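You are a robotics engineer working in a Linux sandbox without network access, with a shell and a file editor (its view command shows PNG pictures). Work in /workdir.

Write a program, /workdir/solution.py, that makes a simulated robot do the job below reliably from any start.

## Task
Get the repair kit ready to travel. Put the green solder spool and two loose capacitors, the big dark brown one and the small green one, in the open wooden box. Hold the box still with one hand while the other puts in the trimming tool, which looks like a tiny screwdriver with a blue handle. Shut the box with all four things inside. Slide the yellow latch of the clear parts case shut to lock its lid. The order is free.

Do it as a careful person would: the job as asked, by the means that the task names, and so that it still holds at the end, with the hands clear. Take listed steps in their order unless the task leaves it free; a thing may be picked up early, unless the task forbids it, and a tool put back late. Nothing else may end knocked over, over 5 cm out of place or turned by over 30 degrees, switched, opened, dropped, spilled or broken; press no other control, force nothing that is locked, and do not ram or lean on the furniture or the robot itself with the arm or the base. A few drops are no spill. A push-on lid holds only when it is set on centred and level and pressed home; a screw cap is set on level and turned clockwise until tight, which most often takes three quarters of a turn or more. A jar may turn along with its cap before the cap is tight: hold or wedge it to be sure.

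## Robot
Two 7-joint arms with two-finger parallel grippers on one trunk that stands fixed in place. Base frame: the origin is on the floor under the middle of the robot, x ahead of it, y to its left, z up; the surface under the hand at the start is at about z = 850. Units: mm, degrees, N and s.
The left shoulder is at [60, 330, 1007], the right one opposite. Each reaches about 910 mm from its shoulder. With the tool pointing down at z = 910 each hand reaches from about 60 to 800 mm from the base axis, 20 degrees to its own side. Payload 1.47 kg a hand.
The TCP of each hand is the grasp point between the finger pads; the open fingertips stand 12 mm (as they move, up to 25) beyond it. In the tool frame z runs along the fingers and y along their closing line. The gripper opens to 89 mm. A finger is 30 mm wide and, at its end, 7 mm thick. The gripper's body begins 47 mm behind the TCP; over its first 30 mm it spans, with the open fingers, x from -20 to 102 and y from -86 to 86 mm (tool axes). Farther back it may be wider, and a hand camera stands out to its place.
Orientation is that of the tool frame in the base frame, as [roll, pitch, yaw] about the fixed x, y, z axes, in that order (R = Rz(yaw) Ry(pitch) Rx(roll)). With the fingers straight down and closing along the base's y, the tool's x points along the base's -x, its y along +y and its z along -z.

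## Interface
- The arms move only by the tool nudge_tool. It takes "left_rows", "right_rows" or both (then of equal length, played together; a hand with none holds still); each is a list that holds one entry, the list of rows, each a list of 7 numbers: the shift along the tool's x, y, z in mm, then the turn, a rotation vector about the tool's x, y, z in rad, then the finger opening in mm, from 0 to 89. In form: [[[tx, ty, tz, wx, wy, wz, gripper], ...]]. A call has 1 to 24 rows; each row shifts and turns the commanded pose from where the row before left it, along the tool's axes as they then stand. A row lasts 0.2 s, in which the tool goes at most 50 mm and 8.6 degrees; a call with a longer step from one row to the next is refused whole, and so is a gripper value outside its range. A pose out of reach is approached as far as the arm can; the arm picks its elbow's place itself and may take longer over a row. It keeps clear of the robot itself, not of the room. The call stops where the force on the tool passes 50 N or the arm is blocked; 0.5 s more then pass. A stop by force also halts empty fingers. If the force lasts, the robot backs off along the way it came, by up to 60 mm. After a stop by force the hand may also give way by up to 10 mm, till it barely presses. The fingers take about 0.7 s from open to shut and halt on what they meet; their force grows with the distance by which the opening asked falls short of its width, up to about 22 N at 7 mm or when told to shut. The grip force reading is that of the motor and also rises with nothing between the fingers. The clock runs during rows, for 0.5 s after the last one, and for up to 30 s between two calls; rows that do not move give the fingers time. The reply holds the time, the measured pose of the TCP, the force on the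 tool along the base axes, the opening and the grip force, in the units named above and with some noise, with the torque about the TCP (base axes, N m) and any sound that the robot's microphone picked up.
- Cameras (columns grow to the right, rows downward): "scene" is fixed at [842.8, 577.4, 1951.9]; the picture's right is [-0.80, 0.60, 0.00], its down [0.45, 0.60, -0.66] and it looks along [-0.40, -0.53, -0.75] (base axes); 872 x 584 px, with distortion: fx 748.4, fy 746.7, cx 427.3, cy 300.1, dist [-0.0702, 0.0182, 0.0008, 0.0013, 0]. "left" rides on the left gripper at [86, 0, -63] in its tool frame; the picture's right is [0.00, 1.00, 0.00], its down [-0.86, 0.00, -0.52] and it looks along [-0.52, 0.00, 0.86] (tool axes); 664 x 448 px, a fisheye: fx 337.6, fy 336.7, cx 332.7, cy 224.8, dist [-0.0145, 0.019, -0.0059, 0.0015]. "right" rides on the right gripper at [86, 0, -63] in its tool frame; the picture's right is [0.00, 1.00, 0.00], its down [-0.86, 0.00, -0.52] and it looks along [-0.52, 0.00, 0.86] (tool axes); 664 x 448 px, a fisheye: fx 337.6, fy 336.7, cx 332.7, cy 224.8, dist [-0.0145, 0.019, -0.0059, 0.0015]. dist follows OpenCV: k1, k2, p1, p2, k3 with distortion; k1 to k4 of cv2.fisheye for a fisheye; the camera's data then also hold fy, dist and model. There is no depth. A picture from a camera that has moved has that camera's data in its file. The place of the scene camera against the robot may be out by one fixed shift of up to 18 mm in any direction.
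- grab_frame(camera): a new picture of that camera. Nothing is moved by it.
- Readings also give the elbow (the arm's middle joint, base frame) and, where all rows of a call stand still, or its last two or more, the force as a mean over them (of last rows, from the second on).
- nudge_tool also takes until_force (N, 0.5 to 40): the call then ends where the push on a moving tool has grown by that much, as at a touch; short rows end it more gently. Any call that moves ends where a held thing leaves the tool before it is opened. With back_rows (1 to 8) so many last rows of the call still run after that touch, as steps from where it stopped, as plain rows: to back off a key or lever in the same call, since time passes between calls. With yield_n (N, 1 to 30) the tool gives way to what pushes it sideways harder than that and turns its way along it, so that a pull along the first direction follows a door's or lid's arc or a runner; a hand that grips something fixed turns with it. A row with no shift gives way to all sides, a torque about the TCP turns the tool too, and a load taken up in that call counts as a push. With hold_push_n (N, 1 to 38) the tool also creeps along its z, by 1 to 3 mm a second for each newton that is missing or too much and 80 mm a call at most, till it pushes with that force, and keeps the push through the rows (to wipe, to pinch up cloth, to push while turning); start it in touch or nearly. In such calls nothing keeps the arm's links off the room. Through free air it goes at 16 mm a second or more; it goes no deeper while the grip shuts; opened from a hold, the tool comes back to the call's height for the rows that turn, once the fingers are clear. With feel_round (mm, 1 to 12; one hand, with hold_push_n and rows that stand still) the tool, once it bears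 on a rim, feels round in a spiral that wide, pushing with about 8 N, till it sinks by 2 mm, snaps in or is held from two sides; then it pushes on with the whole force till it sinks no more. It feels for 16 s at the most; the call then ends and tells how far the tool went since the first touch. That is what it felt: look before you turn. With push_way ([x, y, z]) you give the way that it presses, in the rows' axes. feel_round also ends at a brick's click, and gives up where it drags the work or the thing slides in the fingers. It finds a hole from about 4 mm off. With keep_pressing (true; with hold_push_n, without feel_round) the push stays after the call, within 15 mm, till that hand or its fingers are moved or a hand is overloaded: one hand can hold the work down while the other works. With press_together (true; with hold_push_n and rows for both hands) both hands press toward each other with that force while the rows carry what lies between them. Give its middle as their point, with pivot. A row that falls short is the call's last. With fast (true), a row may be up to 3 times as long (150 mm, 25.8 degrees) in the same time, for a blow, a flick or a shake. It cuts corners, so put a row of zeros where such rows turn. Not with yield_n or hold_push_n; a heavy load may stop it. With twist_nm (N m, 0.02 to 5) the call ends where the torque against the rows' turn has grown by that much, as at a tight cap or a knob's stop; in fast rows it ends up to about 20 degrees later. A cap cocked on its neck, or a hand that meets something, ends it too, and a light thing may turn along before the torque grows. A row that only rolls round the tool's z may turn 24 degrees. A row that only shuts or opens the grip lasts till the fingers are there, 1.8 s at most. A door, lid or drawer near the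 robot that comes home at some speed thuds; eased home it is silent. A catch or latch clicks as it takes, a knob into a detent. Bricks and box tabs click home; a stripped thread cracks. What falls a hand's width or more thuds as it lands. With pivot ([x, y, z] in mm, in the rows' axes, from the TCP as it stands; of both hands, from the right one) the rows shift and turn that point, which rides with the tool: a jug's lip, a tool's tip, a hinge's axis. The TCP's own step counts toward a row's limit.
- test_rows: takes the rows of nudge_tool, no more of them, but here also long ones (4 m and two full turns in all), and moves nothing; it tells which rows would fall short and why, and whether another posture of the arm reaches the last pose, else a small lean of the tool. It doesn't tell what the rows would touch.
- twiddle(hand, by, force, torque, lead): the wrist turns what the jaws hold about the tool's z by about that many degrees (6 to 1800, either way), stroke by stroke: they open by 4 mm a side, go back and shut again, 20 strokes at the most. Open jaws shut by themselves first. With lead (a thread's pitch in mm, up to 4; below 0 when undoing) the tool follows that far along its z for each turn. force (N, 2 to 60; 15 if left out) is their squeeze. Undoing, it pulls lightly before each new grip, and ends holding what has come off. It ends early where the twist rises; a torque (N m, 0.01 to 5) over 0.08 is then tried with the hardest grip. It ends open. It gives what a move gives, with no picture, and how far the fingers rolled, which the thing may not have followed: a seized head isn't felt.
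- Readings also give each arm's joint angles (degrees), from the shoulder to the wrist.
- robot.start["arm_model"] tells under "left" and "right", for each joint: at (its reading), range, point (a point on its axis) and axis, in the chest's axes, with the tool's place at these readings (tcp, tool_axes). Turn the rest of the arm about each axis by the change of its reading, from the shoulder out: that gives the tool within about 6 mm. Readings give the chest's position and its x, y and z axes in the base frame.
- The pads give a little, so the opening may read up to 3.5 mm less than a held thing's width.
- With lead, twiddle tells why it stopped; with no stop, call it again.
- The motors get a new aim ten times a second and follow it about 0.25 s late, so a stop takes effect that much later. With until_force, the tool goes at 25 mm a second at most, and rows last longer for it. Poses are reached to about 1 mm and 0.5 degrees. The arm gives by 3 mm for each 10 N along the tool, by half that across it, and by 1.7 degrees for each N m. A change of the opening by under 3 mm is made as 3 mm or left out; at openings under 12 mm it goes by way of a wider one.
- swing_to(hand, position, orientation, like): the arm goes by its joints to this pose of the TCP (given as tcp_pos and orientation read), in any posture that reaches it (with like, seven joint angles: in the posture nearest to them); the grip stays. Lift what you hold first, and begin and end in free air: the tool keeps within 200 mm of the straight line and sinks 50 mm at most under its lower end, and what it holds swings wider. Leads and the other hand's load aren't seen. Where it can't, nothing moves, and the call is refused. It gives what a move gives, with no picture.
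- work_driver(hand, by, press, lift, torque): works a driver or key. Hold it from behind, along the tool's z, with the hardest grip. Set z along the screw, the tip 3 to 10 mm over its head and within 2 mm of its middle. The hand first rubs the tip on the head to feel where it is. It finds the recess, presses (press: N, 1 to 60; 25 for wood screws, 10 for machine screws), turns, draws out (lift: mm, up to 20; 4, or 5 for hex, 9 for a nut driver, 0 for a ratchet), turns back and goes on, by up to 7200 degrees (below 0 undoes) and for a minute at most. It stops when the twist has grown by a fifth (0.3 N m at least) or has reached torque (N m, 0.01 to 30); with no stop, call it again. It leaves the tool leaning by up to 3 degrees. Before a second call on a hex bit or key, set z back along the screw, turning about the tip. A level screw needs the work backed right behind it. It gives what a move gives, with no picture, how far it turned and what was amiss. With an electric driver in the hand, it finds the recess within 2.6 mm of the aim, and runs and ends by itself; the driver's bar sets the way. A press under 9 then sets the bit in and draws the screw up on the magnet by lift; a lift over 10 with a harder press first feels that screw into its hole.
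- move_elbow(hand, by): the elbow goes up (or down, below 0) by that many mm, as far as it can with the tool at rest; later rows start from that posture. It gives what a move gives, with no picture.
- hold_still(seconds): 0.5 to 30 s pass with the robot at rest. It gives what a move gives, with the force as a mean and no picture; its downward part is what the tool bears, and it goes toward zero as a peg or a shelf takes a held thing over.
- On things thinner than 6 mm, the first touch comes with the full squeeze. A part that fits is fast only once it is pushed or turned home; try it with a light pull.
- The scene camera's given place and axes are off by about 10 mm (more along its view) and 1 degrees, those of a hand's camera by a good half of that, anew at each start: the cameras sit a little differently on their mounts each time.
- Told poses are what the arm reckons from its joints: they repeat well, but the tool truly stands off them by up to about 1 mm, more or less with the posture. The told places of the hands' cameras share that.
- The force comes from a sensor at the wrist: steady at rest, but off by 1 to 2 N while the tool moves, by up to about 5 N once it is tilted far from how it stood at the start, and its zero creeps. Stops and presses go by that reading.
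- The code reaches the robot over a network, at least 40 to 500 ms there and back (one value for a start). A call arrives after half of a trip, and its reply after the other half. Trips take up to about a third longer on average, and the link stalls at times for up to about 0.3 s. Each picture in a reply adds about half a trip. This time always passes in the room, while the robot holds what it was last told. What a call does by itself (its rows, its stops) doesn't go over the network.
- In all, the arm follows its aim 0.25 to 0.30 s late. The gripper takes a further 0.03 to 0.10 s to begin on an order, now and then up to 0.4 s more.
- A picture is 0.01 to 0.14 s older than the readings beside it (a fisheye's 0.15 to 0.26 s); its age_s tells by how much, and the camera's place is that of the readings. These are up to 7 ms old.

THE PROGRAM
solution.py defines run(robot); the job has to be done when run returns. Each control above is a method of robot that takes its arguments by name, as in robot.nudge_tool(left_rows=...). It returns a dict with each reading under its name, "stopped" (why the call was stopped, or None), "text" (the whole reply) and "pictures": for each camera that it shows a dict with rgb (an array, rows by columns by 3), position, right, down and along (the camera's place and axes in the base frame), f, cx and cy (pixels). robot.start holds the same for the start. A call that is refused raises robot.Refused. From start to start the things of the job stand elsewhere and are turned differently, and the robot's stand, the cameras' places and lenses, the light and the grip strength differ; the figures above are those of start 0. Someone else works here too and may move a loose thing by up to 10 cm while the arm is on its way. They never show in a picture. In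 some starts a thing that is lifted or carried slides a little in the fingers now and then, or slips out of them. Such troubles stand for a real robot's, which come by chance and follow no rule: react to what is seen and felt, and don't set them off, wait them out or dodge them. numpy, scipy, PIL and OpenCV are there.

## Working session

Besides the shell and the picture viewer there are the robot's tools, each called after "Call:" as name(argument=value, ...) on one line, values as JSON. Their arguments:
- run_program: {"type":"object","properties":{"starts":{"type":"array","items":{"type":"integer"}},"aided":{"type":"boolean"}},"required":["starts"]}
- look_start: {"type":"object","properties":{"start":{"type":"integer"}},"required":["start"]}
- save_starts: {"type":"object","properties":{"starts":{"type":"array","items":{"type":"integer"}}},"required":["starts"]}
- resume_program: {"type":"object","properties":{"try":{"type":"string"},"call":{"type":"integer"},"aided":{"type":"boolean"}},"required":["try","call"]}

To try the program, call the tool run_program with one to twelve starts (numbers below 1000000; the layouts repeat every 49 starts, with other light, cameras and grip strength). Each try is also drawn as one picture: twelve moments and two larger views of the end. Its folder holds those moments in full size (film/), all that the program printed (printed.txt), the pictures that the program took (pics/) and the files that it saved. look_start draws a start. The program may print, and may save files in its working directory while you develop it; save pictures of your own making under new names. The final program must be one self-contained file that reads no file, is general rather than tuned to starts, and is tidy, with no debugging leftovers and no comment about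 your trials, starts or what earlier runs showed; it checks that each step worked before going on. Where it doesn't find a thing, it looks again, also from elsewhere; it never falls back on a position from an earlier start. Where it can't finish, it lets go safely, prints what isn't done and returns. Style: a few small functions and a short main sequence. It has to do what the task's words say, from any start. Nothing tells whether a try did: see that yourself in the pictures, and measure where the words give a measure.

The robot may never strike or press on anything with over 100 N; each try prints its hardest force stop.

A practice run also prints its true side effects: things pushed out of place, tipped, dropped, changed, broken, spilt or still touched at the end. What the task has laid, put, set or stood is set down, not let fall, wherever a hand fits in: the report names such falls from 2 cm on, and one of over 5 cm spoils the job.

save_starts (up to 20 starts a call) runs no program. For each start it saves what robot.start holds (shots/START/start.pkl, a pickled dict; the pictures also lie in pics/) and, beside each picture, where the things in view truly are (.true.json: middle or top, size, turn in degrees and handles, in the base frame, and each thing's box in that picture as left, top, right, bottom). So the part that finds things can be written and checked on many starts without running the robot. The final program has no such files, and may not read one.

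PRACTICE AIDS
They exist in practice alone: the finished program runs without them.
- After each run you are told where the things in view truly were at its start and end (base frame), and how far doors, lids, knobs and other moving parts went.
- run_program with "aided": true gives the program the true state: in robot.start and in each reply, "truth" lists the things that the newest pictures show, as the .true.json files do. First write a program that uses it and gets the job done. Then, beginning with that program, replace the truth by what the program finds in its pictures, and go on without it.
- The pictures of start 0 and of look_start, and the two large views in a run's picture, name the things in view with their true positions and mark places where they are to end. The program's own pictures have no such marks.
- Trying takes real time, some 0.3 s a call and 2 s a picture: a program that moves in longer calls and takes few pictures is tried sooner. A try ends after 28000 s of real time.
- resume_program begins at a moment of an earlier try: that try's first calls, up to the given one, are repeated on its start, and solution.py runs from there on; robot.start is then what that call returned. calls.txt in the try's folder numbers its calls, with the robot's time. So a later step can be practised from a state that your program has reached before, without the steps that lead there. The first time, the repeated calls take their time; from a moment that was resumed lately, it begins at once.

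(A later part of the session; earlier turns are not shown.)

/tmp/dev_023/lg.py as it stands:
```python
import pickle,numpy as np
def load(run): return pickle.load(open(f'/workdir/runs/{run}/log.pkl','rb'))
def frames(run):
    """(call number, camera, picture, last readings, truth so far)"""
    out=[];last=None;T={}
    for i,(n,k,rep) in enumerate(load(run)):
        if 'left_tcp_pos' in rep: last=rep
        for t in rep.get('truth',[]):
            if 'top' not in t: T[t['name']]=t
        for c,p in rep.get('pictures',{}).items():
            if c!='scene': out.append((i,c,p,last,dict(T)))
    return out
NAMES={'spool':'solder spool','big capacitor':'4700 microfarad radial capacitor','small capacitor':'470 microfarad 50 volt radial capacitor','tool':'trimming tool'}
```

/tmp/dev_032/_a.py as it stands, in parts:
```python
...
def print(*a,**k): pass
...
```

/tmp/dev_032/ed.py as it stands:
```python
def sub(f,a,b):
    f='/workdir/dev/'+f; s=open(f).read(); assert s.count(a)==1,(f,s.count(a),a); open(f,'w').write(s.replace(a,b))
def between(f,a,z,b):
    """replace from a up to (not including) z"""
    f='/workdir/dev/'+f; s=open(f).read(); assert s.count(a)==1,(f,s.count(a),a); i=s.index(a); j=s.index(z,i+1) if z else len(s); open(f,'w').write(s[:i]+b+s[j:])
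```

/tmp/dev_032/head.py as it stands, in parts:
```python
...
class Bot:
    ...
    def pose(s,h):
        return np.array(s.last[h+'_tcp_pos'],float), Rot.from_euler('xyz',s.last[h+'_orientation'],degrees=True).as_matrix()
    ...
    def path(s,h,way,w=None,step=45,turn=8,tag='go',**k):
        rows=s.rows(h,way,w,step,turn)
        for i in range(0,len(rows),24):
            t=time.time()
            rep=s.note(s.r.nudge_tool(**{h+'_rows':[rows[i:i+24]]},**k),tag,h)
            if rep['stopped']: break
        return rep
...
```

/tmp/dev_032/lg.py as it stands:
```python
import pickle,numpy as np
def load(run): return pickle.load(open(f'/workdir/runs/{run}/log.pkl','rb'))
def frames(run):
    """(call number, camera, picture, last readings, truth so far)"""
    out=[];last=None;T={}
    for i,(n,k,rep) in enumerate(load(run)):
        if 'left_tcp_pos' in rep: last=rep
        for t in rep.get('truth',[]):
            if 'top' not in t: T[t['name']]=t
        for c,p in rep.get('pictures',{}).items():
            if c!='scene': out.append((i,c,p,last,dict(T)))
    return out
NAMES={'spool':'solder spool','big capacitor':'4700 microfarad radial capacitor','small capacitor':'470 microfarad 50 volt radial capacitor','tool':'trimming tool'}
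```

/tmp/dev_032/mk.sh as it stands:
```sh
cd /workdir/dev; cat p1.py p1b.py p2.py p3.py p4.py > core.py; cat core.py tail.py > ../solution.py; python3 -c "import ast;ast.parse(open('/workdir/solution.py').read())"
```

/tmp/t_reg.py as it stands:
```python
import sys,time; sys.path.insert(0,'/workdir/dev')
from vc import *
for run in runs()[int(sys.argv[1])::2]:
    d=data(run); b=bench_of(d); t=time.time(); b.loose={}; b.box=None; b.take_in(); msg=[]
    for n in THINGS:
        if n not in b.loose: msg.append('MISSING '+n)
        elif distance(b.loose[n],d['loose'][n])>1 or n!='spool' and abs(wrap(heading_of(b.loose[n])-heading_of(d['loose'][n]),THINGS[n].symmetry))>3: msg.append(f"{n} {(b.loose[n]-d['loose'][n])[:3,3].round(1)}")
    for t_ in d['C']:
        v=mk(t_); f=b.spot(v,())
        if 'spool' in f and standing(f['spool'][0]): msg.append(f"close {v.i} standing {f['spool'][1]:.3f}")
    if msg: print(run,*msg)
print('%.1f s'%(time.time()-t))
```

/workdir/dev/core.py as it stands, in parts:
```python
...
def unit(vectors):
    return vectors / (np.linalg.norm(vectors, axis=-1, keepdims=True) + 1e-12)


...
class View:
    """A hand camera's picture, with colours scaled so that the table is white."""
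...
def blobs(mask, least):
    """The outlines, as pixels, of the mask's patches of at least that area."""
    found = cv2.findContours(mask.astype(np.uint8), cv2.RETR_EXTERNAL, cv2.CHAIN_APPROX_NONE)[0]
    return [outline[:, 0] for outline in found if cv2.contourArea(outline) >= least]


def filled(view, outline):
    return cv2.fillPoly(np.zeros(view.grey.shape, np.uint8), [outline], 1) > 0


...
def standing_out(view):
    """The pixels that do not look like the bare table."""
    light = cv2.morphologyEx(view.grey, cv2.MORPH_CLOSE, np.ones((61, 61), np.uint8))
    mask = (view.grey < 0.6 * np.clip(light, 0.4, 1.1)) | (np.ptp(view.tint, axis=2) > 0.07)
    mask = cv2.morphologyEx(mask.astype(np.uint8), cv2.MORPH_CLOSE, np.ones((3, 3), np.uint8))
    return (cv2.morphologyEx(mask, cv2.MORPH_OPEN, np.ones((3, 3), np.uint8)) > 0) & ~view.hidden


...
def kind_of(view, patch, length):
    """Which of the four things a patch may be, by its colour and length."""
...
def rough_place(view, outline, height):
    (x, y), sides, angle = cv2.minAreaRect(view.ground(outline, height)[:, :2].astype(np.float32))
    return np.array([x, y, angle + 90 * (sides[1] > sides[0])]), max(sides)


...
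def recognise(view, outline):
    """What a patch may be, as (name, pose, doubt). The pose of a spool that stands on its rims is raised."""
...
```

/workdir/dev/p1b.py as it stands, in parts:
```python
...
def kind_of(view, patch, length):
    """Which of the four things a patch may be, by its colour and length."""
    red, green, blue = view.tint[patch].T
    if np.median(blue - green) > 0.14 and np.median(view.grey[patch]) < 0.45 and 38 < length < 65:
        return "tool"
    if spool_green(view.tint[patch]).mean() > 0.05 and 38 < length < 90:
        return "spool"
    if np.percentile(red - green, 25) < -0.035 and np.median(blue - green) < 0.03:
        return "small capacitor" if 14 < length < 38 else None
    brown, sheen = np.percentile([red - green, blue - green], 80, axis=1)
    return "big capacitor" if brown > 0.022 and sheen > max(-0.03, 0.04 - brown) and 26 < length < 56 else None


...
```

View /tmp/b.png

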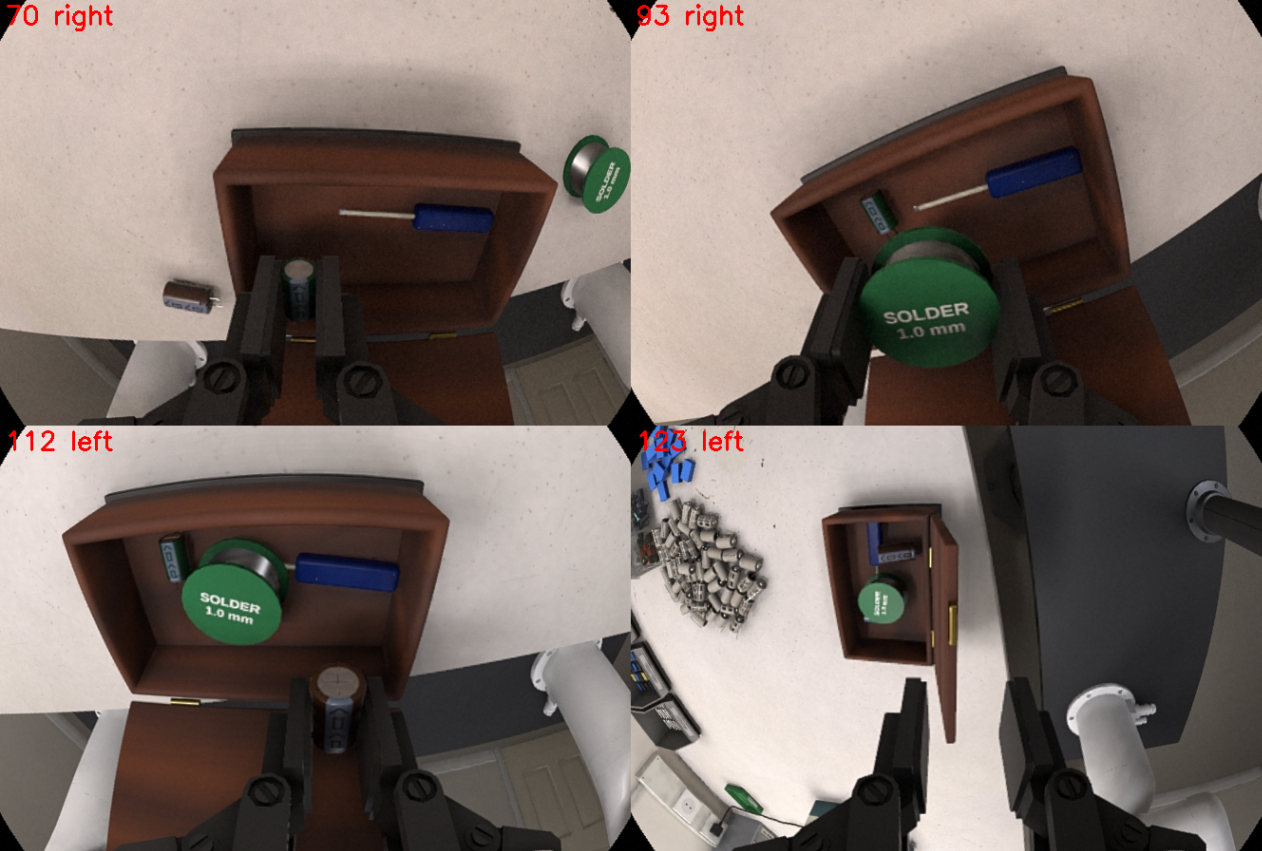

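View /tmp/a.png

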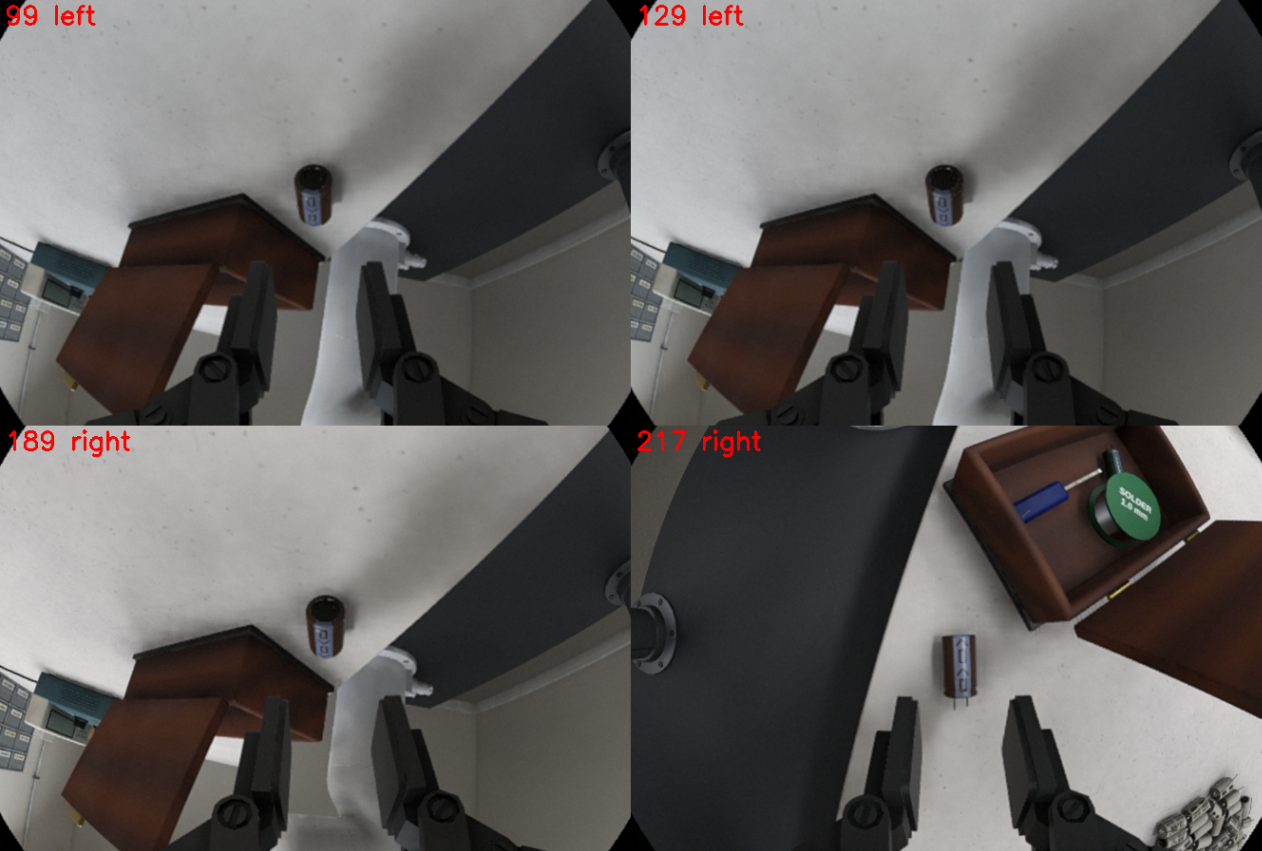

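```bash
cd /workdir/dev; cat views.py replay.py; cat > /tmp/t_obl.py <<'E'
import sys; sys.path.insert(0,'/workdir/dev')
from lg import *; from core import *
for i,c,p,last,T in frames('035_start100'):
    if i in (99,189,217):
        v=View(p)
        for o in blobs(standing_out(v),60):
            g,l=rough_place(v,o,9)
            if np.hypot(g[0]-204,g[1]-70)<30:
                patch=filled(v,cv2.convexHull(o)); r,gr,b=v.tint[patch].T
                d=v.pose[:3,3]-(*g[:2],859)
                print(i,g.round(),round(l,1),'slant',round(np.degrees(np.arccos(unit(d)[2]))),np.percentile([r-gr,b-gr],80,axis=1).round(3),kind_of(v,patch,l),kind_of(v,patch,40),[(n,q[:3,3].round(),round(e,3)) for n,q,e in recognise(v,o)])
E
python3 /tmp/t_obl.py
```

```text
"""calibrated views of logged runs, without replaying"""
from lg import *
import core,glob,os,pickle,re
from core import *
def tool_of(r,c): return pose_of(r[c+'_tcp_pos'],Rotation.from_euler('xyz',r[c+'_orientation'],True).as_matrix())
class R:
    def __init__(s,l): s.start=l[0][2]
def get(run):
    L=load(run); b=Bench(R(L)); fr=[f for f in frames(run) if f[0]>0]
    out=open(f'/workdir/runs/{run}/out.txt').read().split('\n')
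    who={int(l.split()[1]):l.split()[2] for l in out if 'grab_frame' in l}
    for a in b.arms:
        sh=[(p,tool_of(r,c),r[c+'_width']) for i,c,p,r,T in fr if c==a.name][:3]
        a.correction=calibrate([View(s[0]) for s in sh],*sh[-1][1:])
    V=[]
    for i,c,p,r,T in fr:
        if 'put_in' in who[i] or 'hold' in who[i]: continue
        a=b.arms[c=='right']; b.readings=r
        v=a.view(p,tool_of(r,c),r[c+'_width']); v.hidden|=covered(v,corners(a.other.blocks()[0]),3); v.who=who[i]; v.i=i; V.append(v)
    n=next(k for k,v in enumerate(V) if 'line_up' in v.who)
    b.views=V[:n]; b.take_in()
    return b,V[:n],[v for v in V if 'line_up' in v.who]
import sys,io,contextlib; sys.path.insert(0,'/workdir/dev')
from lg import *; import core
class Stop(BaseException): pass
class Fake:
    class Refused(Exception): pass
    def __init__(s,log,upto): s.log=log; s.i=0; s.upto=upto; s.start=log[0][2]
    def __getattr__(s,n):
        def f(**k):
            s.i+=1
            if s.i>s.upto or s.i>=len(s.log): raise Stop()
            if s.log[s.i][0]!=n: print('DIVERGED at',s.i,n,s.log[s.i][0],file=sys.stderr); raise Stop()
            return s.log[s.i][2]
        return f
def replay(run,upto,quiet=True):
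    keep=[]; init=core.Bench.__init__
    def new(s,r): keep.append(s); init(s,r)
    core.Bench.__init__=new
    try:
        with contextlib.redirect_stdout(io.StringIO() if quiet else sys.stdout): core.run(Fake(load(run),upto))
    except Stop: pass
    core.Bench.__init__=init
    return keep[0]
def bgr(view): 
    import numpy as np
    return np.ascontiguousarray(view.lens['rgb'][...,::-1])
def plot(b,out='/tmp/b.png',ways=()):
    import numpy as np,cv2
    im=np.full((700,1300,3),255,np.uint8)
    px=lambda p: np.c_[650-p[:,1],780-p[:,0]].astype(np.int32)
    for c in core.corners(b.obstacles()[1:]): cv2.polylines(im,[cv2.convexHull(px(c))],True,(0,0,0),1)
    for w in ways: cv2.polylines(im,[px(w[:,:3,3])],False,(0,0,255),1)
    cv2.line(im,(0,780-int(b.edge)),(1300,780-int(b.edge)),(255,0,0))
    cv2.imwrite(out,im)
99 [201.  76. 106.] 58.3 slant 59 [0.045 0.045] None big capacitor []
189 [194.  78. 107.] 61.4 slant 60 [0.05  0.044] None big capacitor []
217 [207.  72. 109.] 34.2 slant 11 [0.075 0.048] big capacitor big capacitor [('big capacitor', array([206.,  75., 850.]), np.float64(0.086))]
```

```bash
cd /workdir/dev; python3 - <<'E'
from ed import *
sub('p1b.py','if 14 < length < 38 else','if 14 < length < 45 else')
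sub('p1b.py','and 26 < length < 56 else','and 26 < length < 68 else')
E
sh mk.sh; python3 /tmp/t_obl.py; (python3 /tmp/t_reg.py 0 > /tmp/r0.txt 2>&1 &) ; python3 /tmp/t_reg.py 1 > /tmp/r1.txt 2>&1; sleep 20; cat /tmp/r0.txt /tmp/r1.txt; ls /tmp/*.py | tr '\n' ' '
```

```text
99 [201.  76. 106.] 58.3 slant 59 [0.045 0.045] big capacitor big capacitor [('big capacitor', array([201.,  73., 850.]), np.float64(0.045))]
189 [194.  78. 107.] 61.4 slant 60 [0.05  0.044] big capacitor big capacitor [('big capacitor', array([194.,  74., 850.]), np.float64(0.049))]
217 [207.  72. 109.] 34.2 slant 11 [0.075 0.048] big capacitor big capacitor [('big capacitor', array([206.,  75., 850.]), np.float64(0.086))]
023_start30 spool [1.6 1.  0. ]
031_start68 spool [1.3 0.5 0. ]
5.6 s
023_start31 spool [1.9 1.6 0. ]
031_start65 spool [1.2 1.8 0. ]
031_start67 spool [2.8 0.8 0. ]
032_start73 spool [0.6 0.9 0. ]
032_start75 spool [ 1.5 -0.9  0. ]
032_start77 close 172 standing 0.037
032_start79 spool [1.8 1.5 0. ]
032_start83 spool [2.1 0.  0. ]
7.5 s
/tmp/a.py /tmp/cache_views.py /tmp/core_020.py /tmp/core_rand.py /tmp/e.py /tmp/e1.py /tmp/e2.py /tmp/e3.py /tmp/e4.py /tmp/e5.py /tmp/e6.py /tmp/hook.py /tmp/hook_drop.py /tmp/hook_rim.py /tmp/t.py /tmp/t1.py /tmp/t10.py /tmp/t11.py /tmp/t12.py /tmp/t2.py /tmp/t3.py /tmp/t4.py /tmp/t5.py /tmp/t6.py /tmp/t7.py /tmp/t77.py /tmp/t77b.py /tmp/t8.py /tmp/t9.py /tmp/t_obl.py /tmp/t_reg.py /tmp/t_rim.py /tmp/t_rim2.py /tmp/t_rim3.py /tmp/t_s2.py /tmp/t_s3.py /tmp/t_split.py /tmp/t_stat.py 
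```

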